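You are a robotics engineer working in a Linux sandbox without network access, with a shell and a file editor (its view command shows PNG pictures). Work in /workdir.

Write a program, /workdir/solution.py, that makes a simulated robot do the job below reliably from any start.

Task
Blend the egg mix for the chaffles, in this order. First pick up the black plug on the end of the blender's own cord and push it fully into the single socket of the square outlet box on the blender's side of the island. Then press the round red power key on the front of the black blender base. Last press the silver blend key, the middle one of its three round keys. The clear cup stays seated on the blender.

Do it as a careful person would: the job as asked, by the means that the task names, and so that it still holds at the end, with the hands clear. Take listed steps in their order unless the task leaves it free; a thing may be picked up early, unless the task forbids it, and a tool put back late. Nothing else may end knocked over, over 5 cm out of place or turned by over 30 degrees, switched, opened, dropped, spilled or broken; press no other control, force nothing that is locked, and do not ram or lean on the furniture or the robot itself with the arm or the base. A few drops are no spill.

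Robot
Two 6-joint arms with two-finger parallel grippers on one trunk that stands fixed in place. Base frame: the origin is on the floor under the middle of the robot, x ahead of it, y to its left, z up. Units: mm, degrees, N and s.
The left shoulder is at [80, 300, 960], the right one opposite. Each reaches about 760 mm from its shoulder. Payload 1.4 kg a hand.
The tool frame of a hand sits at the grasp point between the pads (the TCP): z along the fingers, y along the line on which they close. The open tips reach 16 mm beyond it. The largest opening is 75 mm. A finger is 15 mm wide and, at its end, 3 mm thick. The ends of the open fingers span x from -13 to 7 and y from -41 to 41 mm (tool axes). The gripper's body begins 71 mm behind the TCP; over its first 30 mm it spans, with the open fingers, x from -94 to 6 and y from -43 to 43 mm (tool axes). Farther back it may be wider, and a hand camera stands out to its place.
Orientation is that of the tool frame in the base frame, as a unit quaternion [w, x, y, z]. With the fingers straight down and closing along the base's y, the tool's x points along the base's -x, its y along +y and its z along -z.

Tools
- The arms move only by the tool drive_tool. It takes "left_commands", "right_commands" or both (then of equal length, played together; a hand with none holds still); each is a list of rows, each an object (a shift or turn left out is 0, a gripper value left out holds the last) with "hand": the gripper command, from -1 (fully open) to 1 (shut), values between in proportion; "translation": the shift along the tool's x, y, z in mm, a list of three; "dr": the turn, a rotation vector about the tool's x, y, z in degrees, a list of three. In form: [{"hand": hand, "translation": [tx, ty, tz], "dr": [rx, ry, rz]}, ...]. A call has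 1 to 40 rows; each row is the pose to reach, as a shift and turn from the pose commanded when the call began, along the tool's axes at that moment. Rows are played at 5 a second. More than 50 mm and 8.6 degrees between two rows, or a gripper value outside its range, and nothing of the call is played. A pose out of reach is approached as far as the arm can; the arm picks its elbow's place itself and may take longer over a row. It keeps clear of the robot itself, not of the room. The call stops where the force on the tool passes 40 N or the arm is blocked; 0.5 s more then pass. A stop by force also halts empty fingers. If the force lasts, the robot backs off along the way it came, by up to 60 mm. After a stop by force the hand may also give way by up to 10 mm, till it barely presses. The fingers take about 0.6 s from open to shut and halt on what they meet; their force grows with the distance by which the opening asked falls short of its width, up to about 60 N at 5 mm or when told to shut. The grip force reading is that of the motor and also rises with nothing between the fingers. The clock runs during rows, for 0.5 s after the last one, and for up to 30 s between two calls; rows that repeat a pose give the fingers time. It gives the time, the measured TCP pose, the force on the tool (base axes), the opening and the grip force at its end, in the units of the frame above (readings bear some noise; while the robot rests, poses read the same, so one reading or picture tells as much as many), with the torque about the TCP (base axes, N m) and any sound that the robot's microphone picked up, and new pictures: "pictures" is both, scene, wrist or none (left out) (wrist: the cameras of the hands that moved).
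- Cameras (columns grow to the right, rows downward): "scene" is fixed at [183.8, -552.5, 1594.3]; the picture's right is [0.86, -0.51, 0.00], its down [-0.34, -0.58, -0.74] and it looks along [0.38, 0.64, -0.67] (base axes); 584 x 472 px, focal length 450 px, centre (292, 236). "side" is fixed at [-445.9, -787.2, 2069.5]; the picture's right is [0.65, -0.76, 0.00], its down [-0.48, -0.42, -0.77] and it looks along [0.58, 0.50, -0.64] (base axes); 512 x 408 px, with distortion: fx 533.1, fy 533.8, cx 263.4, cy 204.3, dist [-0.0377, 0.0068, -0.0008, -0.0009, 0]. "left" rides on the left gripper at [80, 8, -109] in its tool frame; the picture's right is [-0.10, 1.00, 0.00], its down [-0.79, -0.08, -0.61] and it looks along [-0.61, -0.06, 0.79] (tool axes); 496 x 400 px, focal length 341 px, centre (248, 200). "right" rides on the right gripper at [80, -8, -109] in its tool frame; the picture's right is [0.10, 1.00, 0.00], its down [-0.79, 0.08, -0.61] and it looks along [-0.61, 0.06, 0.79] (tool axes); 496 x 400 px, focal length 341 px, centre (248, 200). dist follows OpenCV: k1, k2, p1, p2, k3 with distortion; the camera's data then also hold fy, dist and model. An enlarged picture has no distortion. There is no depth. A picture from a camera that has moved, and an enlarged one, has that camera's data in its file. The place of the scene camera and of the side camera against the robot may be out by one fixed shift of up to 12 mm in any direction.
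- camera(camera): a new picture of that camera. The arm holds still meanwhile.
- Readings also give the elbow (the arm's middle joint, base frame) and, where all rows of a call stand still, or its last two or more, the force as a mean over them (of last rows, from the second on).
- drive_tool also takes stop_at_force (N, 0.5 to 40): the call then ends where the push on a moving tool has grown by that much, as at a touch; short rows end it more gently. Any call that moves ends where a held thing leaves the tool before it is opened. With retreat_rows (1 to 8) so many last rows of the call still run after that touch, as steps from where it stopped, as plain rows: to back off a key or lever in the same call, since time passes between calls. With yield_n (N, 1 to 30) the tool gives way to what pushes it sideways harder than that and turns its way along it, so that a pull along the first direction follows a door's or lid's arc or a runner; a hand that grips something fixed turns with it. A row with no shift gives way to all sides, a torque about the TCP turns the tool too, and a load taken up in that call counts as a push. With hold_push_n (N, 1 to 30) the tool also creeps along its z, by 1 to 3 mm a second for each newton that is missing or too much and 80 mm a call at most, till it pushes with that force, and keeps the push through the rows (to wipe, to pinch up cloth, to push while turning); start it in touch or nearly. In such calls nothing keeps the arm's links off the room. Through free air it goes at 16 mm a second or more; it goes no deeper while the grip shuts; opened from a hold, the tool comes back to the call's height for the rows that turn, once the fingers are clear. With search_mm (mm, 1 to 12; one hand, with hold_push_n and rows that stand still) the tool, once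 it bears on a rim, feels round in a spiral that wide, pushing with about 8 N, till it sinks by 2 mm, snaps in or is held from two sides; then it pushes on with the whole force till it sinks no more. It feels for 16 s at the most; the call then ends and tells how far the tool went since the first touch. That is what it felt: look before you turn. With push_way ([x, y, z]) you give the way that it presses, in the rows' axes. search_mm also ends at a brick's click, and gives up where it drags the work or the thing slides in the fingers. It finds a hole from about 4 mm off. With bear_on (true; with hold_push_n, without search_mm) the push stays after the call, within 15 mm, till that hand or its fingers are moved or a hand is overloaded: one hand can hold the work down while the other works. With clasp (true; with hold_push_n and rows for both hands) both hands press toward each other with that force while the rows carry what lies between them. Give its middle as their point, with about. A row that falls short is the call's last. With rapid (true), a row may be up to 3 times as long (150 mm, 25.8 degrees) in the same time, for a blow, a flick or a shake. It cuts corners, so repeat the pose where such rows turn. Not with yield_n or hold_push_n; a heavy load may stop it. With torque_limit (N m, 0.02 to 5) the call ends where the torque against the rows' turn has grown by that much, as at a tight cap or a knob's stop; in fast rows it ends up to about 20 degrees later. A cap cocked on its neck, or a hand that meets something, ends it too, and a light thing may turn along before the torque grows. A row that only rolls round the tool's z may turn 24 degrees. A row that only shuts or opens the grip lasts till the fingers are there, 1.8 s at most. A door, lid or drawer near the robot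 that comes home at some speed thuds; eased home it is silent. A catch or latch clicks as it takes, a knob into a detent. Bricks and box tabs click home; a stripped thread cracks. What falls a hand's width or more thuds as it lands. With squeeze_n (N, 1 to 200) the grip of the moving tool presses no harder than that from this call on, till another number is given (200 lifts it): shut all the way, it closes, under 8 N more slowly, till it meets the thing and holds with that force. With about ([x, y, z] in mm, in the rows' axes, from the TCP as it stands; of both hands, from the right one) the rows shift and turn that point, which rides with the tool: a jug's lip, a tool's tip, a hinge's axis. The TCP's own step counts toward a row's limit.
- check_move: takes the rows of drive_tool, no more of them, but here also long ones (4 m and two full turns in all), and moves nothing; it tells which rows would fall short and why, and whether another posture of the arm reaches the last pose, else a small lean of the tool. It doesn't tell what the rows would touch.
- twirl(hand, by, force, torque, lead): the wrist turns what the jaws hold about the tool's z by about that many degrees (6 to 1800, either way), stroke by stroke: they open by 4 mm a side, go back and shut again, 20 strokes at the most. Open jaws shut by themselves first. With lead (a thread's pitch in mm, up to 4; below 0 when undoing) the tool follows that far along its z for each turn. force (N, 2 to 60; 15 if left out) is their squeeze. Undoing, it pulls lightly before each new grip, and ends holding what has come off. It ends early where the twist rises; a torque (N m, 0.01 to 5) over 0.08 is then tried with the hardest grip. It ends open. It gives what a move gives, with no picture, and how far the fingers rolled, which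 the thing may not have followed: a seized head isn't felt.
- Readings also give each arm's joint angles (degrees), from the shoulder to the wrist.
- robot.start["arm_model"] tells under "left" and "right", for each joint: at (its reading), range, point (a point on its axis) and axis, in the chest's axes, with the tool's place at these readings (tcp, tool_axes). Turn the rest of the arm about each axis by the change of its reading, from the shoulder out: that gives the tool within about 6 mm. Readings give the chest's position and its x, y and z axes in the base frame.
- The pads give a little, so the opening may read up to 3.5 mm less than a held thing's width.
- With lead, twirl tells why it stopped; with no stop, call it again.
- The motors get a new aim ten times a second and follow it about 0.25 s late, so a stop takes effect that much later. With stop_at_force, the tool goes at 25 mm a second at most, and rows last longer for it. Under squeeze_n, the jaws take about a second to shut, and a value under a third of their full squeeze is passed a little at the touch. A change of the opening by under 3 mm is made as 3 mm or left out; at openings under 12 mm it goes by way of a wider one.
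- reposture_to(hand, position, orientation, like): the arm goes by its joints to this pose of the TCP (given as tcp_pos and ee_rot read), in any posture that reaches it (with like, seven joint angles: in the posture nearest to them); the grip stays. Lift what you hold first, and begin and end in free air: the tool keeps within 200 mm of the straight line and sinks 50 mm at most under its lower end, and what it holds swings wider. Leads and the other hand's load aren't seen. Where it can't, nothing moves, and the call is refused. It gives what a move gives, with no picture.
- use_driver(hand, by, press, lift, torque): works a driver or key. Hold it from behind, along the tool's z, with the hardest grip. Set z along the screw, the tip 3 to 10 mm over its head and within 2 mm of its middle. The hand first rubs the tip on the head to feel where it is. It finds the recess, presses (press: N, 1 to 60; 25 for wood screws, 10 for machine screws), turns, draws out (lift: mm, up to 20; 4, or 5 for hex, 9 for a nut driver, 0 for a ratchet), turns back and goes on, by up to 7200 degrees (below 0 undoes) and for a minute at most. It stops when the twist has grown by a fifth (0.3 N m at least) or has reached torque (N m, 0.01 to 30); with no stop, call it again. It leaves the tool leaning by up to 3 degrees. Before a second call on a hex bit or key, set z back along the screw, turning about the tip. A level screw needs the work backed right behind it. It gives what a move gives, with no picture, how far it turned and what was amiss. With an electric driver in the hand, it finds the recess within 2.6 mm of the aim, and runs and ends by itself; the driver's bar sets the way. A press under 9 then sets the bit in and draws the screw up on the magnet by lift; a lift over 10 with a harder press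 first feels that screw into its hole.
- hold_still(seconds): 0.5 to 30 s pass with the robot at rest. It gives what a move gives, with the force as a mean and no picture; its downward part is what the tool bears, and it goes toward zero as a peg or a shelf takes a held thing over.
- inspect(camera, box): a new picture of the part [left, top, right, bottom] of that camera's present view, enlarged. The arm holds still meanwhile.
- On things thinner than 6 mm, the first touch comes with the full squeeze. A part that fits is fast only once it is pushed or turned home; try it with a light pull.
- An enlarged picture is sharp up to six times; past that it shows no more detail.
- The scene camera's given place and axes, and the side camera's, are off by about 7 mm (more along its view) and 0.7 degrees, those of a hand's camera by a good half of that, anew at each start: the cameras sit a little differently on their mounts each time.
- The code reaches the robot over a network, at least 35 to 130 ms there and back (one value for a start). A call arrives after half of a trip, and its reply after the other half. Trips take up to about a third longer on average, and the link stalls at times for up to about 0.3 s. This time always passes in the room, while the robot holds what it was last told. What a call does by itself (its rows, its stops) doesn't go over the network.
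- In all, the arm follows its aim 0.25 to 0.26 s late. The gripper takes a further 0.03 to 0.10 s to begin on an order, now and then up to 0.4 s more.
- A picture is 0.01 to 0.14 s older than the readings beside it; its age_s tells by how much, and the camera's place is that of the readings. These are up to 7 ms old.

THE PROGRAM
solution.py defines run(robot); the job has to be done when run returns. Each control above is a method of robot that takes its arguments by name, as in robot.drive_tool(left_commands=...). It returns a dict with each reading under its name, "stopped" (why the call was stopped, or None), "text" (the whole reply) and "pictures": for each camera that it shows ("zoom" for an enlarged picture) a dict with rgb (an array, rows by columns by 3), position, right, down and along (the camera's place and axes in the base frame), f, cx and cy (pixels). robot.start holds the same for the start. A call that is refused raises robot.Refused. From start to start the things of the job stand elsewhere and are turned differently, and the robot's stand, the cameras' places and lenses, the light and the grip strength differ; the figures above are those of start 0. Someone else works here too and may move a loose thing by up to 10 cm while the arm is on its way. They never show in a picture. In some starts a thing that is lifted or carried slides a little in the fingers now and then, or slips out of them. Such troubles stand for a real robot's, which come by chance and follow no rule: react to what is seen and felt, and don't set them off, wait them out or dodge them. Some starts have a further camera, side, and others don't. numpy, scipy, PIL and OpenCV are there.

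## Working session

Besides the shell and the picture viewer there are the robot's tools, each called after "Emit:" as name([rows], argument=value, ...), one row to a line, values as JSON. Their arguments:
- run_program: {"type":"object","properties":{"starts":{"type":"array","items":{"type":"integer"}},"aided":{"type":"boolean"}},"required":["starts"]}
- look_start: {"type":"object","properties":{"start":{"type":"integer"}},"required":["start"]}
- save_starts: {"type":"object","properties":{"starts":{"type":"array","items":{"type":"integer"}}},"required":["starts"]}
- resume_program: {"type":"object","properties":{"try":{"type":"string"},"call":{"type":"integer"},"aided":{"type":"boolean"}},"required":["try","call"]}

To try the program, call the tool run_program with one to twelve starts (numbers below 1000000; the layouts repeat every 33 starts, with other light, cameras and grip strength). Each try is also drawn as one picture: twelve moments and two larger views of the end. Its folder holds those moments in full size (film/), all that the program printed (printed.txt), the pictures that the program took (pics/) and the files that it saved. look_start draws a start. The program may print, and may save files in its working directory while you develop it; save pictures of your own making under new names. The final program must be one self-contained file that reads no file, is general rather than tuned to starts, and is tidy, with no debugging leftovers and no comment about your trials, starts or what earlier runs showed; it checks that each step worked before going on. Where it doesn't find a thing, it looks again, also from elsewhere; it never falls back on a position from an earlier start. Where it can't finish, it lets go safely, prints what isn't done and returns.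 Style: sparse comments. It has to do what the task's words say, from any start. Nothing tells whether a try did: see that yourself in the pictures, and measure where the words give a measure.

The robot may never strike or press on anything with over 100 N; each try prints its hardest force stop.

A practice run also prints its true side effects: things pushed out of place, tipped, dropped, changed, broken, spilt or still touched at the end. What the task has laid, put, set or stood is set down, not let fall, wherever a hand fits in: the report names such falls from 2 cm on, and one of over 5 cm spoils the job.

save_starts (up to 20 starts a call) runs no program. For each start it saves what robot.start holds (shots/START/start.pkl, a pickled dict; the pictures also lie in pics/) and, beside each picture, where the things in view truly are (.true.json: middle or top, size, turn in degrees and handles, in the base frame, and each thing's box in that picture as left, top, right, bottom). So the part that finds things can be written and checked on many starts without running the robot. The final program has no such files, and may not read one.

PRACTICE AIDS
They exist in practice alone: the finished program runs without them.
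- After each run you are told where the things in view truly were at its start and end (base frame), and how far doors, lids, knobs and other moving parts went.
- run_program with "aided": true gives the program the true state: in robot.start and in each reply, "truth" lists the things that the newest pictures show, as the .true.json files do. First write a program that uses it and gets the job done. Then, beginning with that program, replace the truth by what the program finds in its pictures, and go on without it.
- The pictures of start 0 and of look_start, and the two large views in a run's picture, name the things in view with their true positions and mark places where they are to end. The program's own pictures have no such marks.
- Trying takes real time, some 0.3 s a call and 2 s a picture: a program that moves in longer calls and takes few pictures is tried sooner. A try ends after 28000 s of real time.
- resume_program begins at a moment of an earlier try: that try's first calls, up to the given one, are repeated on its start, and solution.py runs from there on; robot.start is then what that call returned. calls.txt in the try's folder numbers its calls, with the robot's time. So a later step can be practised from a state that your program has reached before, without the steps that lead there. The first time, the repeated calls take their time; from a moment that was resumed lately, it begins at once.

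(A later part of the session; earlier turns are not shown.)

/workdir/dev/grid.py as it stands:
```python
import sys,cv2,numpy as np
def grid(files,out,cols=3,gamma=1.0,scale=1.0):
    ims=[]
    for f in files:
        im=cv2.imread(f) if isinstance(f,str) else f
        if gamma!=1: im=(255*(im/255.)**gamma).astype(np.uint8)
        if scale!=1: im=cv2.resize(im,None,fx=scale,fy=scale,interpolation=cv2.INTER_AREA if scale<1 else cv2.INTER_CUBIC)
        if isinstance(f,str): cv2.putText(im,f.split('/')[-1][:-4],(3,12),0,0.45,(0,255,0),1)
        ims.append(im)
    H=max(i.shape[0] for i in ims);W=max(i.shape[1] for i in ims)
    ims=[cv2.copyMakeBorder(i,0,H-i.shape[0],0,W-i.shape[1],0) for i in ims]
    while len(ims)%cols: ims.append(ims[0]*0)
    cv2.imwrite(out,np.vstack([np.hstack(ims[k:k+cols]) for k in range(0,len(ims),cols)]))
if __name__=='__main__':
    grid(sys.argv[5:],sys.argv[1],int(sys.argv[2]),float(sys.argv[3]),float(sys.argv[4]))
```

View /workdir/view/a.png

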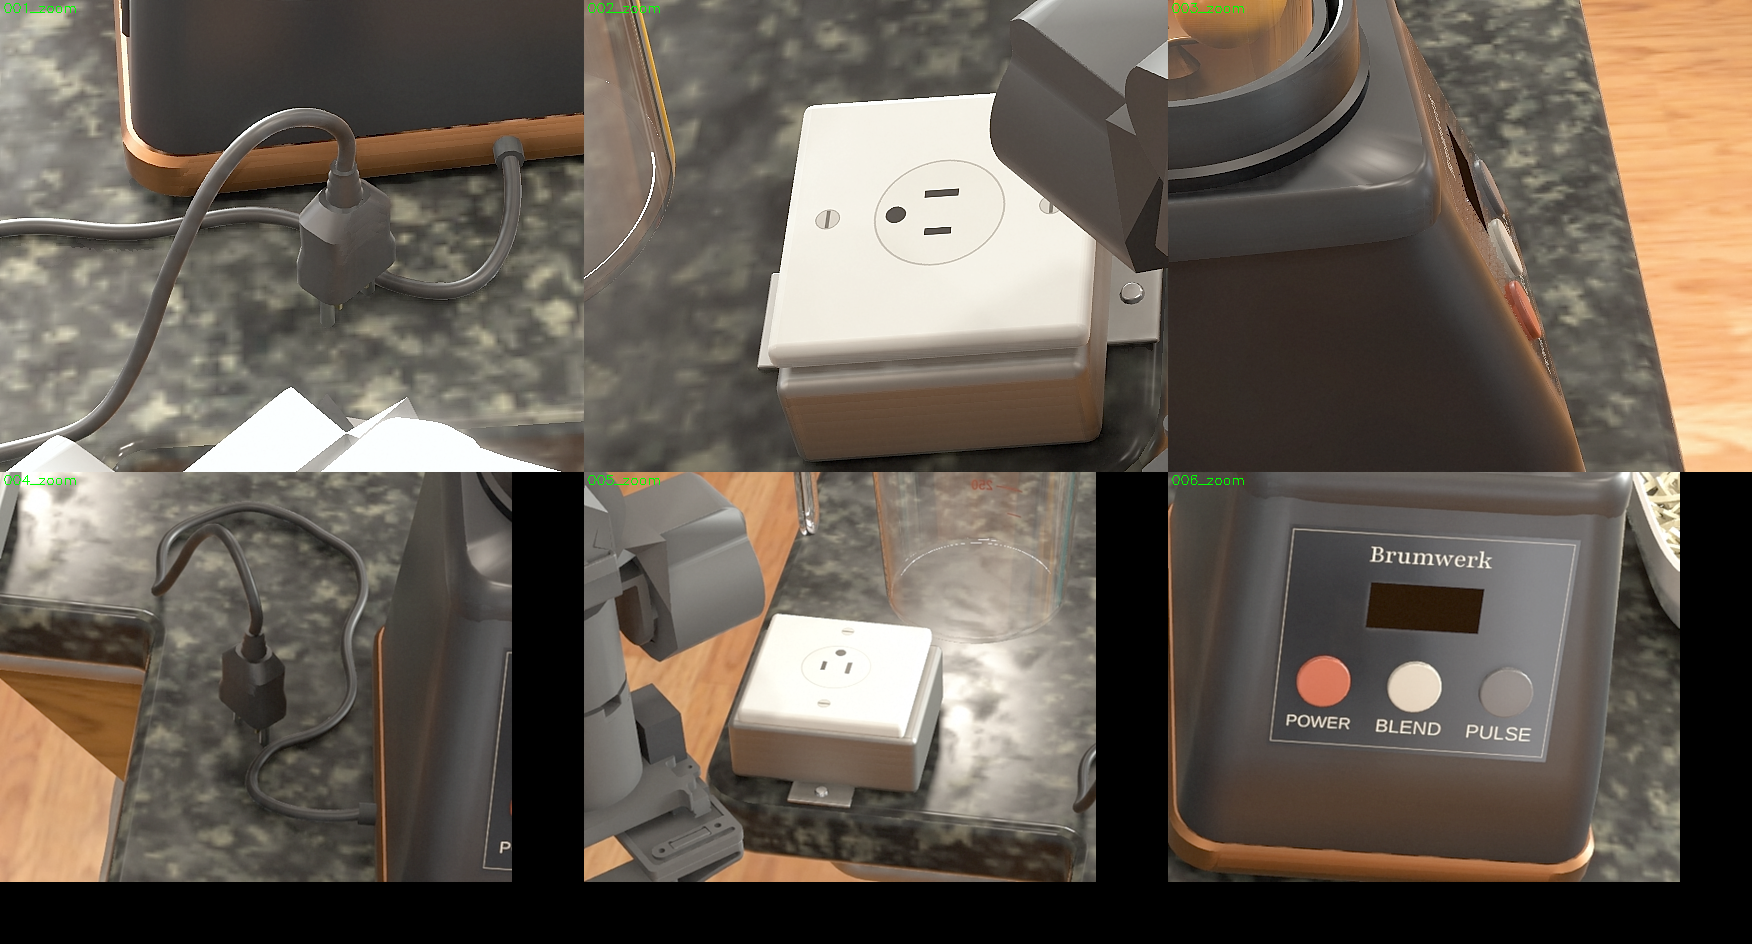

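View /workdir/view/b.png

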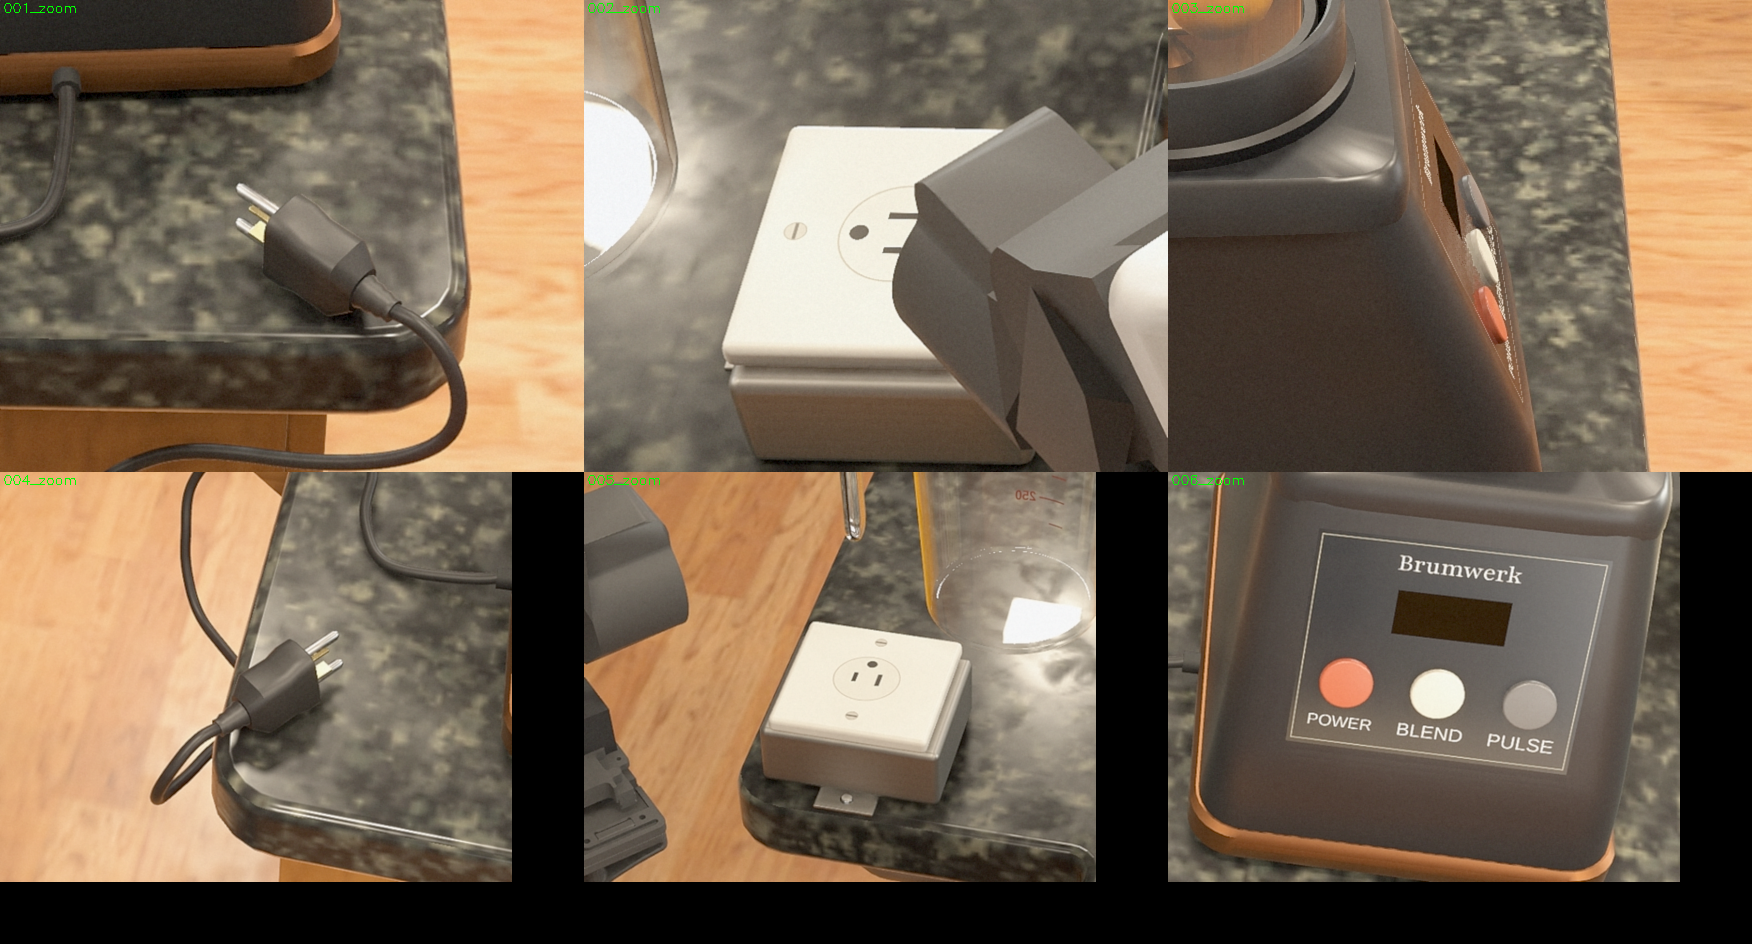

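```bash
cd /workdir; cat > dev/kin.py <<'E'
import numpy as np, pickle
from scipy.spatial.transform import Rotation as Rot
from scipy.optimize import least_squares
def rv(v): return Rot.from_rotvec(v).as_matrix()
class Kin:
    def __init__(s,start,side):
        m=start['arm_model'][side]; c=np.array(start['chest position'])
        s.idx=[0,1,3,4,5,6]
        s.at=np.array(m['at'])[s.idx]; s.rng=np.array(m['range'])[s.idx]
        s.pt=np.array(m['point'])[s.idx]+c; s.ax=np.array(m['axis'])[s.idx]
        s.ax/=np.linalg.norm(s.ax,axis=1)[:,None]
        s.tcp=np.array(m['tcp'])+c; s.R=Rot.from_matrix(np.array(m['tool_axes']).T).as_matrix()
    def fk(s,q):
        R=np.eye(3);t=np.zeros(3);P=[];A=[]
        for p,a,d in zip(s.pt,s.ax,np.radians(q-s.at)):
            P.append(R@p+t);A.append(R@a)
            K=np.array([[0,-a[2],a[1]],[a[2],0,-a[0]],[-a[1],a[0],0]])
            r=np.eye(3)+np.sin(d)*K+(1-np.cos(d))*K@K
            t=t+R@(p-r@p);R=R@r
        return R@s.tcp+t,R@s.R,np.array(P),np.array(A)
    def ik(s,p,R,q=None,n=40):
        q=s.at.copy() if q is None else q.copy()
        for i in range(n):
            x,r,P,A=s.fk(q)
            e=np.r_[p-x,200*Rot.from_matrix(R@r.T).as_rotvec()]
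            if np.linalg.norm(e)<.2: break
            J=np.vstack([np.cross(A,x-P).T,200*A.T])
            dq=np.degrees(J.T@np.linalg.solve(J@J.T+25*np.eye(6),e))
            dq*=min(1,25/np.abs(dq).max())
            q=np.clip(q+dq,s.rng[:,0],s.rng[:,1])
        return q,np.linalg.norm(e)
def hand(az,tilt,roll=0):
    R0=np.diag([-1.,1,-1])
    return rv([0,0,np.radians(az)])@rv([0,-np.radians(tilt),0])@R0@rv([0,0,np.radians(roll)])
if __name__=='__main__':
    st=pickle.load(open('shots/0/start.pkl','rb'))
    for side,p in [('left',(589,313,985)),('left',(660,313,985)),('left',(554,349,985)),('left',(600,80,950)),('left',(669,80,950)),('left',(580,-32,950)),('right',(600,80,950)),('right',(669,80,950)),('right',(640,163,950)),('left',(500,80,1030)),('right',(500,80,1030))]:
        k=Kin(st,side); print(side,p)
        print('     '+''.join(f'{a:4d}' for a in range(-130,131,10)))
        for t in (0,15,30,40,50,60,70,90):
            row=''
            for a in range(-130,131,10):
                q,e=k.ik(np.array(p,float),hand(a,t))
                m=np.minimum(q-k.rng[:,0],k.rng[:,1]-q).min()
                row+=f'{int(m):4d}' if e<1 else '   .'
            print(f'{t:4d} '+row)
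E
python3 dev/kin.py
```

```text
left (589, 313, 985)
     -130-120-110-100 -90 -80 -70 -60 -50 -40 -30 -20 -10   0  10  20  30  40  50  60  70  80  90 100 110 120 130
   0    .   .   .   .   .   .   .   .   .   .   .   .   .   .   .   .   .   .   .   .   .   .   .   .   .   .   .
  15    .   .   .   .   .   .   .   .   .   .   .   .   .   .   .   .   .   .   .   .   .   .   .   .   .   .   .
  30    .   .   .   .   .   .   .   .   .   .  16  22  25  26  26  23  18   8   .   .   .   .   .   .   .   .   .
  40    .   .   .   .   .   .   .   .  19  31  39  44  47  49  48  45  41  33  23   4   .   .   .   .   .   .   .
  50    .   .   .   .   .   .   .  18  36  49  57  63  67  68  67  64  59  51  40  24   .   .   .   .   .   .   .
  60    .   .   .   .   .   .   .  31  37  45  54  64  74  73  73  67  57  47  39  32  10   .   .   .   .   .   .
  70    .   .   .   .   .   .   6  22  29  38  49  61  62  61  62  64  52  41  31  23  18   .   .   .   .   .   .
  90    .   .   .   .   .   .   .   8  19  31  32  30  29  29  29  30  31  33  22  11   1   .   .   .   .   .   .
left (660, 313, 985)
     -130-120-110-100 -90 -80 -70 -60 -50 -40 -30 -20 -10   0  10  20  30  40  50  60  70  80  90 100 110 120 130
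   0    .   .   .   .   .   .   .   .   .   .   .   .   .   .   .   .   .   .   .   .   .   .   .   .   .   .   .
  15    .   .   .   .   .   .   .   .   .   .   .   .   .   .   .   .   .   .   .   .   .   .   .   .   .   .   .
  30    .   .   .   .   .   .   .   .   .   .   .   .   .   .   .   .   .   .   .   .   .   .   .   .   .   .   .
  40    .   .   .   .   .   .   .   .   .   .   .   .   .  11   .   .   .   .   .   .   .   .   .   .   .   .   .
  50    .   .   .   .   .   .   .   .   .  20  42  51  56  58  56  53  45  29   .   .   .   .   .   .   .   .   .
  60    .   .   .   .   .   .   .   .  32  46  55  65  75  77  76  67  57  48  40   .   .   .   .   .   .   .   .
  70    .   .   .   .   .   .   .  17  30  40  50  62  74  75  76  65  53  42  33  24   .   .   .   .   .   .   .
  90    .   .   .   .   .   .   0  11  22  33  40  38  37  36  36  37  40  36  24  13   3   .   .   .   .   .   .
left (554, 349, 985)
     -130-120-110-100 -90 -80 -70 -60 -50 -40 -30 -20 -10   0  10  20  30  40  50  60  70  80  90 100 110 120 130
   0    .   .   .   .   .   .   .   .   .   .   .   .   .   .   .   .   .   .   .   .   .   .   .   .   .   .   .
  15    .   .   .   .   .   .   .   .   .   .   .   .   .   .   .   .   .   .   .   .   .   .   .   .   .   .   .
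  30    .   .   .   .   .   .   .   .   8  17  24  29  32  33  33  32  29  24  18   9   .   .   .   .   .   .   .
  40    .   .   .   .   .   .   .   8  22  33  41  47  50  52  52  51  47  42  34  24  10   .   .   .   .   .   .
  50    .   .   .   .   .   .   .  17  34  48  56  64  68  70  70  69  65  57  49  36  20   .   .   .   .   .   .
  60    .   .   .   .   .   .   .  26  34  40  49  59  66  64  64  66  60  50  42  34  29   0   .   .   .   .   .
  70    .   .   .   .   .   .   .  19  25  33  43  55  55  53  53  55  56  45  34  26  19   0   .   .   .   .   .
  90    .   .   .   .   .   .   .   2  13  24  30  28  27  26  26  27  28  29  26  14   4   .   .   .   .   .   .
left (600, 80, 950)
     -130-120-110-100 -90 -80 -70 -60 -50 -40 -30 -20 -10   0  10  20  30  40  50  60  70  80  90 100 110 120 130
   0    .   .   .   .   .   .   .   .   .   .   .   .   .   .   .   .   .   .   .   .   .   .   .   .   .   .   .
  15    .   .   .   .   .   .   .   .   .   .   .   .   .   .   .   .   .   .   .   .   .   .   .   .   .   .   .
  30    .   .   .   .   .   .   .   .   .   .   .   .   .   .   .   .   .   .   .   .   .   .   .   .   .   .   .
  40    .   .   .   .   .   .   .  25  37  43  46  47  45  41  33   .   .   .   .   .   .   .   .   .   .   .   .
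  50    .   .   .   .   .   .  38  51  60  65  68  69  67  63  56  46  29   .   .   .   .   .   .   .   .   .   .
  60    .   .   .   .   .  34  40  49  58  68  79  84  74  64  54  45  37  14   .   .   .   .   .   .   .   .   .
  70    .   .   .   .   .  25  33  43  54  66  67  66  68  60  49  39  29  22   .   .   .   .   .   .   .   .   .
  90    .   .   .   .   3  14  25  34  31  29  27  27  28  29  32  32  20   9   .   .   .   .   .   .   .   .   .
left (669, 80, 950)
     -130-120-110-100 -90 -80 -70 -60 -50 -40 -30 -20 -10   0  10  20  30  40  50  60  70  80  90 100 110 120 130
   0    .   .   .   .   .   .   .   .   .   .   .   .   .   .   .   .   .   .   .   .   .   .   .   .   .   .   .
  15    .   .   .   .   .   .   .   .   .   .   .   .   .   .   .   .   .   .   .   .   .   .   .   .   .   .   .
  30    .   .   .   .   .   .   .   .   .   .   .   .   .   .   .   .   .   .   .   .   .   .   .   .   .   .   .
  40    .   .   .   .   .   .   .   .   .   .   .   .   .   .   .   .   .   .   .   .   .   .   .   .   .   .   .
  50    .   .   .   .   .   .   .   .   .  23  34  36  34  23   .   .   .   .   .   .   .   .   .   .   .   .   .
  60    .   .   .   .   .   .   .  30  48  56  61  62  61  57  48  31   .   .   .   .   .   .   .   .   .   .   .
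  70    .   .   .   .   .   .  32  42  52  64  74  75  75  64  53  42  32   .   .   .   .   .   .   .   .   .   .
  90    .   .   .   .   .  13  24  36  42  39  37  36  37  39  41  36  24  13   .   .   .   .   .   .   .   .   .
left (580, -32, 950)
     -130-120-110-100 -90 -80 -70 -60 -50 -40 -30 -20 -10   0  10  20  30  40  50  60  70  80  90 100 110 120 130
   0    .   .   .   .   .   .   .   .   .   .   .   .   .   .   .   .   .   .   .   .   .   .   .   .   .   .   .
  15    .   .   .   .   .   .   .   .   .   .   .   .   .   .   .   .   .   .   .   .   .   .   .   .   .   .   .
  30    .   .   .   .   .   .   .   .   .   .   .   .   .   .   .   .   .   .   .   .   .   .   .   .   .   .   .
  40    .   .   .   .   .   .   .   .   .   .  11   .   .   .   .   .   .   .   .   .   .   .   .   .   .   .   .
  50    .   .   .   .   .   .  31  45  53  56  57  55  50  39   .   .   .   .   .   .   .   .   .   .   .   .   .
  60    .   .   .   .   .  41  49  59  69  75  76  74  64  54  45  22   .   .   .   .   .   .   .   .   .   .   .
  70    .   .   .   .  26  34  44  55  66  71  70  72  60  49  39  29   .   .   .   .   .   .   .   .   .   .   .
  90    .   .   .   5  15  26  38  36  33  32  32  33  34  37  32  21  10   0   .   .   .   .   .   .   .   .   .
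right (600, 80, 950)
     -130-120-110-100 -90 -80 -70 -60 -50 -40 -30 -20 -10   0  10  20  30  40  50  60  70  80  90 100 110 120 130
   0    .   .   .   .   .   .   .   .   .   .   .   .   .   .   .   .   .   .   .   .   .   .   .   .   .   .   .
  15    .   .   .   .   .   .   .   .   .   .   .   .   .   .   .   .   .   .   .   .   .   .   .   .   .   .   .
  30    .   .   .   .   .   .   .   .   .   .   .   .   .   .   .   .   .   .   .   .   .   .   .   .   .   .   .
  40    .   .   .   .   .   .   .   .   .   .   .   .   .   .   .   .   .   .   .   .   .   .   .   .   .   .   .
  50    .   .   .   .   .   .   .   .   .   .   .   .   .   .   .   .  11  11   .   .   .   .   .   .   .   .   .
  60    .   .   .   .   .   .   .   .   .   .   .   .   .  27  44  52  55  55  52  45  29   .   .   .   .   .   .
  70    .   .   .   .   .   .   .   .   .   .   .   .  37  47  58  70  72  72  70  58  47  37   .   .   .   .   .
  90    .   .   .   .   .   .   .   .   .   .   8  19  30  42  42  40  39  39  40  42  42  30  19   8   .   .   .
right (669, 80, 950)
     -130-120-110-100 -90 -80 -70 -60 -50 -40 -30 -20 -10   0  10  20  30  40  50  60  70  80  90 100 110 120 130
   0    .   .   .   .   .   .   .   .   .   .   .   .   .   .   .   .   .   .   .   .   .   .   .   .   .   .   .
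  15    .   .   .   .   .   .   .   .   .   .   .   .   .   .   .   .   .   .   .   .   .   .   .   .   .   .   .
  30    .   .   .   .   .   .   .   .   .   .   .   .   .   .   .   .   .   .   .   .   .   .   .   .   .   .   .
  40    .   .   .   .   .   .   .   .   .   .   .   .   .   .   .   .   .   .   .   .   .   .   .   .   .   .   .
  50    .   .   .   .   .   .   .   .   .   .   .   .   .   .   .   .   .   .   .   .   .   .   .   .   .   .   .
  60    .   .   .   .   .   .   .   .   .   .   .   .   .   .   .   .   .   .   .   .   .   .   .   .   .   .   .
  70    .   .   .   .   .   .   .   .   .   .   .   .   .   .  22  36  40  38  30   .   .   .   .   .   .   .   .
  90    .   .   .   .   .   .   .   .   .   .   .   .  27  47  54  51  50  50  53  52  38   .   .   .   .   .   .
right (640, 163, 950)
     -130-120-110-100 -90 -80 -70 -60 -50 -40 -30 -20 -10   0  10  20  30  40  50  60  70  80  90 100 110 120 130
   0    .   .   .   .   .   .   .   .   .   .   .   .   .   .   .   .   .   .   .   .   .   .   .   .   .   .   .
  15    .   .   .   .   .   .   .   .   .   .   .   .   .   .   .   .   .   .   .   .   .   .   .   .   .   .   .
  30    .   .   .   .   .   .   .   .   .   .   .   .   .   .   .   .   .   .   .   .   .   .   .   .   .   .   .
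  40    .   .   .   .   .   .   .   .   .   .   .   .   .   .   .   .   .   .   .   .   .   .   .   .   .   .   .
  50    .   .   .   .   .   .   .   .   .   .   .   .   .   .   .   .   .   .   .   .   .   .   .   .   .   .   .
  60    .   .   .   .   .   .   .   .   .   .   .   .   .   .   .   .   .   .   .   .   .   .   .   .   .   .   .
  70    .   .   .   .   .   .   .   .   .   .   .   .   .   .   .   .   .   .   .   .   .   .   .   .   .   .   .
  90    .   .   .   .   .   .   .   .   .   .   .   .   .   .  31  45  51  52  50  42  23   .   .   .   .   .   .
left (500, 80, 1030)
     -130-120-110-100 -90 -80 -70 -60 -50 -40 -30 -20 -10   0  10  20  30  40  50  60  70  80  90 100 110 120 130
   0    .   .   .   .   .   .   .   .   .   .   .   .   .   .   .   .   .   .   .   .   .   .   .   .   .   .   .
  15    .   .   .   .   .   .   .   .   .   .   .   .   .   .   .   .   .   .   .   .   .   .   .   .   .   .   .
  30    .   .   .   .   .   .   2  12  17  20  22  21  19  16   9   .   .   .   .   .   .   .   .   .   .   .   .
  40    .   .   .   .   .  12  24  32  37  41  42  42  40  36  29  21   8   .   .   .   .   .   .   .   .   .   .
  50    .   .   .   .   9  27  40  49  55  59  61  60  58  54  47  36  22   1   .   .   .   .   .   .   .   .   .
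  60    .   .   .   .  21  35  42  51  61  72  71  71  69  58  48  40  33  12   .   .   .   .   .   .   .   .   .
  70    .   .   .   .  20  26  35  46  57  60  59  59  61  54  42  32  24  19   .   .   .   .   .   .   .   .   .
  90    .   .   .   .   4  15  27  39  38  38  38  38  38  39  35  23  12   1   .   .   .   .   .   .   .   .   .
right (500, 80, 1030)
     -130-120-110-100 -90 -80 -70 -60 -50 -40 -30 -20 -10   0  10  20  30  40  50  60  70  80  90 100 110 120 130
   0    .   .   .   .   .   .   .   .   .   .   .   .   .   .   .   .   .   .   .   .   .   .   .   .   .   .   .
  15    .   .   .   .   .   .   .   .   .   .   .   .   .   .   .   .   .   .   .   .   .   .   .   .   .   .   .
  30    .   .   .   .   .   .   .   .   .   .   .   .   .   .   .   .   .   .   .   .   .   .   .   .   .   .   .
  40    .   .   .   .   .   .   .   .   .   .   .   .   .   .   .   .   .   .   .   .   .   .   .   .   .   .   .
  50    .   .   .   .   .   .   .   .   .   .   .   .   .   .  37  45  49  51  50  46  38  15   .   .   .   .   .
  60    .   .   .   .   .   .   .   .   .   .   .   .  29  46  55  65  71  72  72  67  57  47  35   .   .   .   .
  70    .   .   .   .   .   .   .   .   .   .   .  16  30  40  51  62  74  82  76  64  52  42  32  24   .   .   .
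  90    .   .   .   .   .   .   .   .   .   .   0  10  22  33  46  45  43  43  43  44  46  35  23  12   2   .   .
```

```bash
cd /workdir; cat > dev/lib.py <<'E'
import numpy as np, cv2, pickle, sys
sys.path.insert(0,'/workdir/dev')
from kin import *
np.set_printoptions(precision=1,suppress=True,linewidth=200)
def proj(p,X):
    d=np.array(X,float)-p['position']
    z=d@p['along']
    return np.stack([p['cx']+p['f']*(d@p['right'])/z,p['cy']+p['f']*(d@p['down'])/z],-1)
def quat(q): return Rot.from_quat(np.roll(q,-1)).as_matrix()
def logr(R): return Rot.from_matrix(R).as_rotvec()
class Bot:
    def __init__(s,robot):
        s.r=robot; s.last=dict(robot.start); s.log=[]
        st=robot.start if 'arm_model' in robot.start else pickle.load(open('/workdir/shots/0/start.pkl','rb'))
        s.kin={h:Kin(st,h) for h in('left','right')}
    def pose(s,h): return np.array(s.last[h+'_tcp_pos'],float),quat(s.last[h+'_ee_rot'])
    def call(s,name,**k):
        r=getattr(s.r,name)(**k); s.last.update(r); s.log.append((name,k,r)); return r
    def truth(s): return {t['name']:t for t in s.last['truth']}
    def move(s,h,p,R,hand=None,step=30,turn=6,hold=1,**k):
        p0,R0=s.pose(h); d=R0.T@(np.array(p,float)-p0); w=np.degrees(logr(R0.T@R))
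        n=max(1,int(np.ceil(max(np.linalg.norm(d)/step,np.linalg.norm(w)/turn))))
        rows=[dict(translation=(d*i/n).tolist(),dr=(w*i/n).tolist()) for i in list(range(1,n+1))+[n]*hold]
        if hand is not None:
            for r in rows: r['hand']=hand
        r=s.call('drive_tool',**{h+'_commands':rows},**k)
        p1,R1=s.pose(h)
        print(h,'err',p1-p,np.degrees(logr(R1@R.T)),'F',r[h+'_wrist_force'],'q',r[h+'_joint angles'],'w',r[h+'_grip_width'],r['stopped'])
        return r
    def zoom(s,cam,X,k=6):
        p=s.call('camera',camera=cam)['pictures'][cam]
        H,W=p['rgb'].shape[:2]; u=proj(p,X); w,h=W/k/2,H/k/2
        u=np.clip(u,[w,h],[W-w,H-h])
        return s.call('inspect',camera=cam,box=[int(u[0]-w),int(u[1]-h),int(u[0]+w),int(u[1]+h)])['pictures']['zoom']
    def save(s): pickle.dump((s.r.start,s.log),open('log.pkl','wb'))
E
cat > solution.py <<'E'
import sys; sys.path.insert(0,'/workdir/dev')
from lib import *
def run(robot):
    b=Bot(robot); T=b.truth(); P=np.array(T['blender plug']['centre'])
    p,R=b.pose('left')
    r=b.move('left',p+[-30,0,170],hand(0,25)); print(r['text'])
    for az,t,d,up in [(-25,30,100,60),(-70,45,100,60),(15,45,100,60),(-25,55,90,20)]:
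        R=hand(az,t); a=np.radians(az)
        x=P+[-d*np.cos(a)*.6,-d*np.sin(a)*.6,up+30]
        print(b.kin['left'].ik(x,R))
        b.move('left',x,R); b.move('left',x,R); b.move('left',x,R)
        b.zoom('left',P,2.5)
    b.save()
E
```

```text
(no output)
```

Emit:
run_program(starts=[1], aided=true)

```text
start 1: the program ran to its end; ended at 18 s after 21 calls; force stops 0; side effects: none; picture: runs/004_start1/film.png
truly, at the start (base frame, mm): blender plug middle [625.0, 89.0, 947.0], turned -90.0 degrees; socket middle [589.0, 313.0, 948.0], turned 135.0 degrees; power key middle [620.0, -86.0, 1016.0], slid to -0.0 (shut 0.0, open 2.0); blend key middle [647.0, -110.0, 1016.0], slid to -0.0 (shut 0.0, open 2.0); blender cord middle [667.0, 132.0, 937.0]; measuring jug middle [712.0, 387.0, 986.0], turned 135.0 degrees; pulse key middle [674.0, -134.0, 1016.0], slid to -0.0 (shut 0.0, open 2.0); blender base middle [704.0, -38.0, 1020.0], turned 139.0 degrees
truly, at the end (base frame, mm): blender plug middle [625.0, 89.0, 947.0], turned -90.0 degrees; socket middle [589.0, 313.0, 948.0], turned 135.0 degrees; power key middle [620.0, -86.0, 1016.0], slid to -0.0 (shut 0.0, open 2.0); blend key middle [647.0, -110.0, 1016.0], slid to -0.0 (shut 0.0, open 2.0); blender cord middle [667.0, 132.0, 937.0]; blender base middle [704.0, -38.0, 1020.0], turned 139.0 degrees; blender lid middle [721.0, -25.0, 1107.0], turned 139.0 degrees; pulse key middle [674.0, -134.0, 1016.0], slid to -0.0 (shut 0.0, open 2.0); blender cup middle [721.0, -25.0, 1195.0], turned 139.0 degrees; measuring jug middle [712.0, 387.0, 986.0], turned 135.0 degrees; square white bowl middle [930.0, -103.0, 945.0], turned 143.0 degrees
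truly, parts that move: power key slides from 0 (shut) to 2 (open) mm: -0 at the start, -0 to -0 on the way, -0 at the end; blend key slides from 0 (shut) to 2 (open) mm: -0 at the start, -0 to -0 on the way, -0 at the end; pulse key slides from 0 (shut) to 2 (open) mm: -0 at the start, -0 to -0 on the way, -0 at the end
ft_tcp_pos: [368.0, 299.9, 1051.3]
left_ee_rot: [0.215, -0.001, 0.977, -0.003]
left_wrist_force: [-0.6, 0.6, -3.1]
left_moment: [0.01, -0.07, 0.0]
left_grip_width: 75.0
left_grip_force: 0.0
left_joint angles: [-0.1, -3.6, 0.0, 92.6, 66.2, 89.7, 0.0]
left_elbow: [63.1, 300.1, 1222.8]
right_tcp_pos: [398.1, -301.8, 884.5]
right_ee_rot: [0.003, 0.001, 1.0, 0.0]
right_wrist_force: [0.3, 0.5, -1.1]
right_moment: [-0.02, -0.01, 0.05]
right_grip_width: 75.0
right_grip_force: 0.0
right_joint angles: [-0.3, 26.8, 0.0, 93.3, 59.7, 90.0, -0.2]
right_elbow: [198.9, -301.0, 1195.9]
left joints allow a turn about the tool's z of: [120.0, -120.0]
chest position: [0.2, 0.0, 959.9]
chest axes: [[1.0, 0.0, 0.0], [0.0, 1.0, 0.0], [0.0, 0.0, 1.0]]
(array([19.5, 60.9,  2. , 86.9, 87.3, -4.7]), np.float64(23.553532350356225))
left err [-25.9  25.   13.2] [ 0.1 -0.8  3.6] F [-2.2, 0.9, 1.3] q [18.2, 50.4, 0.0, 16.7, 82.3, 88.7, -3.0] w 75.0 None
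left err [-25.   24.1   6.1] [ 0.4 -0.2  3.5] F [-3.1, 2.2, -0.5] q [18.3, 51.1, 0.0, 16.8, 82.1, 88.7, -3.0] w 75.0 None
left err [-23.7  22.5   7.7] [ 0.3 -0.5  3. ] F [-3.9, 1.1, 1.1] q [18.3, 51.5, 0.0, 15.8, 82.3, 88.6, -3.3] w 75.0 None
(array([  8.1,  63.7,   2. ,  88. ,  51.4, -52.5]), np.float64(36.02986510864492))
left err [-35.7  -6.9   3.6] [ 6.2  5.5 26.6] F [-0.9, 0.2, 0.7] q [13.9, 52.8, 0.0, 16.5, 78.0, 72.0, -23.7] w 75.0 None
left err [-33.6  -5.8   1.4] [ 5.7  5.  23.9] F [-1.2, 0.3, 1.1] q [13.3, 53.4, 0.0, 16.1, 78.1, 69.8, -26.5] w 75.0 None
left err [-32.6  -4.6  -9.8] [ 5.7  5.9 21.5] F [1.9, -0.7, 0.1] q [12.7, 54.2, 0.0, 17.2, 78.0, 67.9, -28.8] w 75.0 None
(array([ 30.5,  52.7,  20.9,  71.3, 120.3,  35.7]), np.float64(0.10000242631554873))
left err [0.9 0.1 7.9] [-0.8 -1.3 -0.7] F [0.7, 0.3, 0.5] q [30.3, 49.5, 0.0, 25.8, 67.7, 119.6, 34.9] w 75.0 None
left err [-0.5  0.6  1. ] [-0.1  0.2 -0.1] F [-3.5, 1.4, -0.9] q [30.4, 54.0, 0.0, 18.1, 72.9, 120.0, 35.6] w 75.0 None
left err [-0.3  0.5 -0.2] [ 0.   0.3 -0.2] F [-2.3, 2.2, -0.4] q [30.4, 54.2, 0.0, 18.0, 73.0, 120.0, 35.6] w 75.0 None
(array([18.8, 24.1, 86.5, 14.6, 84.9, -3.6]), np.float64(0.001860363452191379))
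left err [ -0.2  -1.4 -10.7] [0.7 1.1 0.8] F [3.5, -0.9, 0.9] q [19.3, 25.2, 0.0, 86.5, 14.7, 86.2, -3.1] w 75.0 None
left err [-0.2 -0.5  1.4] [-0.1 -0.4  0.1] F [4.4, -1.5, 1.6] q [18.9, 23.9, 0.0, 86.9, 14.0, 85.0, -3.5] w 75.0 None
left err [0.  0.3 1. ] [-0.4 -0.3 -0.2] F [1.0, -1.1, 0.2] q [18.6, 23.9, 0.0, 86.8, 14.0, 84.5, -3.6] w 75.0 None
```

```bash
cd /workdir; python3 dev/grid.py view/a.png 4 0.7 1 $(ls runs/004_start1/pics/*.png | grep -v 000_)
```

```text
(no output)
```

View /workdir/view/a.png

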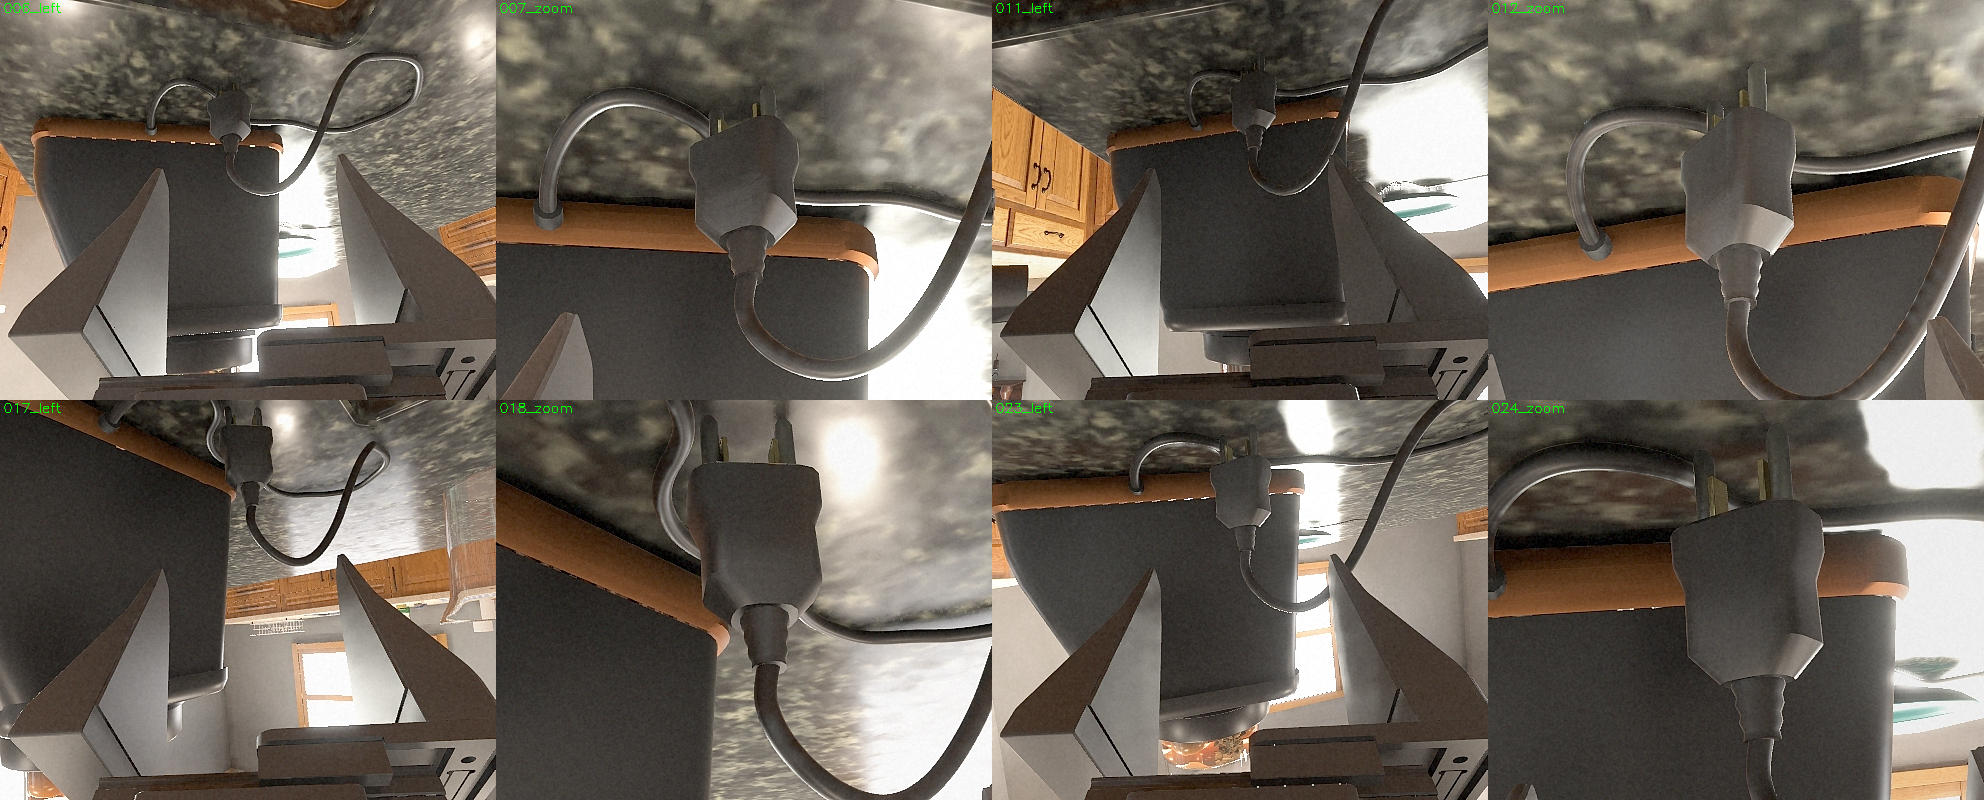

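```bash
cd /workdir; cat > solution.py <<'E'
import sys; sys.path.insert(0,'/workdir/dev')
from lib import *
def run(robot):
    b=Bot(robot); T=b.truth(); P=np.array(T['blender plug']['centre'])
    p,R=b.pose('left')
    b.move('left',p+[-30,0,170],hand(0,25))
    p,R=b.pose('right')
    b.move('right',p+[-30,0,170],hand(0,25))
    R=hand(0,55); G=P+[0,0,2]
    b.move('left',G-R[:,2]*70,R); b.move('left',G-R[:,2]*70,R)
    b.zoom('left',P,2)
    b.move('left',G,R,step=15); b.move('left',G,R)
    b.zoom('left',P,2); b.zoom('scene',P); b.zoom('side',P)
    b.call('drive_tool',left_commands=[{'hand':1}]*3); print(b.last['text'])
    b.zoom('left',P,2); print(b.truth().get('blender plug'))
    b.move('left',G+[-20,0,80],R,step=15)
    b.zoom('left',b.pose('left')[0],2); print(b.truth().get('blender plug'))
    X=np.array([520,40,1060.])
    b.move('left',X,hand(-30,70))
    b.zoom('left',b.pose('left')[0],2); print(b.truth().get('blender plug'))
    for az,t,d in [(60,50,90),(80,60,90),(30,50,110)]:
        R=hand(az,t); f=R@[-.61,.06,.79]
        x=X-f*d+[0,0,20]
        print(b.kin['right'].ik(x,R))
        b.move('right',x,R)
        b.zoom('right',b.pose('left')[0]-[0,0,5],3)
    b.save()
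E
```

```text
(no output)
```

Emit:
run_program(starts=[1], aided=true)

```text
start 1: the program ran to its end; ended at 24 s after 32 calls; force stops 0; side effects: blender plug is still touched; blender cord is still touched; picture: runs/005_start1/film.png
truly, at the start (base frame, mm): blender plug middle [625.0, 89.0, 947.0], turned -90.0 degrees; socket middle [589.0, 313.0, 948.0], turned 135.0 degrees; power key middle [620.0, -86.0, 1016.0], slid to -0.0 (shut 0.0, open 2.0); blend key middle [647.0, -110.0, 1016.0], slid to -0.0 (shut 0.0, open 2.0); blender cord middle [667.0, 132.0, 937.0]; measuring jug middle [712.0, 387.0, 986.0], turned 135.0 degrees; pulse key middle [674.0, -134.0, 1016.0], slid to -0.0 (shut 0.0, open 2.0); blender base middle [704.0, -38.0, 1020.0], turned 139.0 degrees
truly, at the end (base frame, mm): blender plug middle [523.0, 39.0, 1064.0], turned -118.0 degrees; socket middle [589.0, 313.0, 948.0], turned 135.0 degrees; power key middle [620.0, -86.0, 1016.0], slid to -0.0 (shut 0.0, open 2.0); blend key middle [647.0, -110.0, 1016.0], slid to -0.0 (shut 0.0, open 2.0); blender cord middle [608.0, 111.0, 1020.0]; blender lid middle [721.0, -25.0, 1107.0], turned 139.0 degrees; blender base middle [704.0, -38.0, 1020.0], turned 139.0 degrees; pulse key middle [674.0, -134.0, 1016.0], slid to -0.0 (shut 0.0, open 2.0); blender cup middle [721.0, -25.0, 1195.0], turned 139.0 degrees; measuring jug middle [712.0, 387.0, 986.0], turned 135.0 degrees
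truly, parts that move: power key slides from 0 (shut) to 2 (open) mm: -0 at the start, -0 to -0 on the way, -0 at the end; blend key slides from 0 (shut) to 2 (open) mm: -0 at the start, -0 to -0 on the way, -0 at the end; pulse key slides from 0 (shut) to 2 (open) mm: -0 at the start, -0 to -0 on the way, -0 at the end
 83.4, 18.9, 112.2, 16.7] w 75.0 None
left err [0.7 0.1 0.6] [ 0.1 -0.5  0.1] F [-4.1, 3.1, -1.4] q [28.1, 27.1, 0.0, 83.4, 17.4, 113.0, 16.7] w 75.0 None
left err [-1.  -0.8  1.9] [ 0.3 -0.4  0.6] F [-5.5, 2.4, -0.8] q [25.3, 40.6, 0.0, 70.9, 16.1, 111.3, 15.1] w 75.0 None
left err [ 1.5 -1.   1.7] [-0.2 -0.2  0.2] F [-5.8, 1.4, -0.1] q [25.0, 41.0, 0.0, 70.1, 16.4, 110.3, 15.1] w 75.0 None
clock: 12.3
left_tcp_pos: [627.6, 87.6, 950.4]
left_ee_rot: [0.462, 0.0, 0.887, -0.004]
left_wrist_force: [-5.0, 3.3, -0.2]
left_mean force: [-5.93, 2.49, -0.17]
left_moment: [-0.07, -0.04, 0.0]
left_grip_width: 30.0
left_grip_force: 49.6
left_joint angles: [24.8, 41.3, 0.0, 69.6, 16.7, 109.8, 15.1]
left_elbow: [236.1, 218.1, 1158.1]
right_tcp_pos: [369.4, -301.7, 1050.4]
right_ee_rot: [0.211, 0.0, 0.977, 0.0]
right_wrist_force: [1.4, -0.2, 0.1]
right_mean force: [1.09, 0.36, -0.43]
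right_moment: [-0.01, -0.02, 0.02]
right_grip_width: 75.0
right_grip_force: 0.0
right_joint angles: [-0.4, -3.0, 0.0, 92.1, 66.6, 89.8, -0.3]
right_elbow: [66.0, -300.1, 1224.1]
left joints allow a turn about the tool's z of: [130.0, -100.0]
chest position: [0.2, 0.0, 959.9]
chest axes: [[1.0, 0.0, 0.0], [0.0, 1.0, 0.0], [0.0, 0.0, 1.0]]
{'name': 'blender plug', 'centre': [631.0, 86.0, 948.0], 'size': [32.0, 20.0, 67.0], 'yaw': -90.0, 'tilt': 5, 'foot_top_z': [913.0, 983.0]}
left err [  1.2   1.3 -20.9] [ 0.7  2.  -0.4] F [0.3, 0.5, -3.7] q [25.6, 37.2, 0.0, 61.8, 31.0, 110.4, 15.3] w 30.0 None
{'name': 'blender plug', 'centre': [610.0, 90.0, 1004.0], 'size': [32.0, 20.0, 67.0], 'yaw': -90.0, 'tilt': 8, 'foot_top_z': [969.0, 1040.0]}
left err [0.1 1.8 4.9] [ 0.4 -0.1  1. ] F [3.9, -2.4, 0.6] q [29.6, 10.2, 0.0, 100.6, -0.7, 90.7, -0.1] w 30.0 None
{'name': 'blender plug', 'centre': [524.0, 39.0, 1064.0], 'size': [32.0, 20.0, 67.0], 'yaw': -118.0, 'tilt': 10, 'foot_top_z': [1028.0, 1099.0]}
(array([ 25.2,  21.1,  66.4,  48.2,  64. , -24.1]), np.float64(0.004188806402085755))
right err [-2.  -3.1  7.1] [ 0.1 -0.9 -0.2] F [-6.3, -2.1, -3.6] q [25.0, 20.0, 0.0, 66.6, 48.3, 64.3, -24.2] w 75.0 None
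(array([ 17. ,  31.5,  58. ,  52.3,  39.5, -44.4]), np.float64(0.05554067337997868))
right err [-1.1  3.6  0.1] [-0.  -0.  -0.3] F [-6.9, -0.3, -4.0] q [17.6, 31.1, 0.0, 58.6, 51.4, 40.1, -43.5] w 75.0 None
(array([39.2,  8.9, 82.9, 38.5, 97. ,  5.9]), np.float64(0.06246383828899687))
right err [ 2.  -1.1 -9.8] [-0.6  1.2  0.8] F [2.6, -0.3, -1.7] q [38.5, 9.8, 0.0, 83.4, 38.4, 95.7, 5.2] w 75.0 None
```

```bash
cd /workdir; python3 dev/grid.py view/a.png 4 0.7 0.9 $(ls runs/005_start1/pics/*zoom.png | grep -v 000_)
```

```text
(no output)
```

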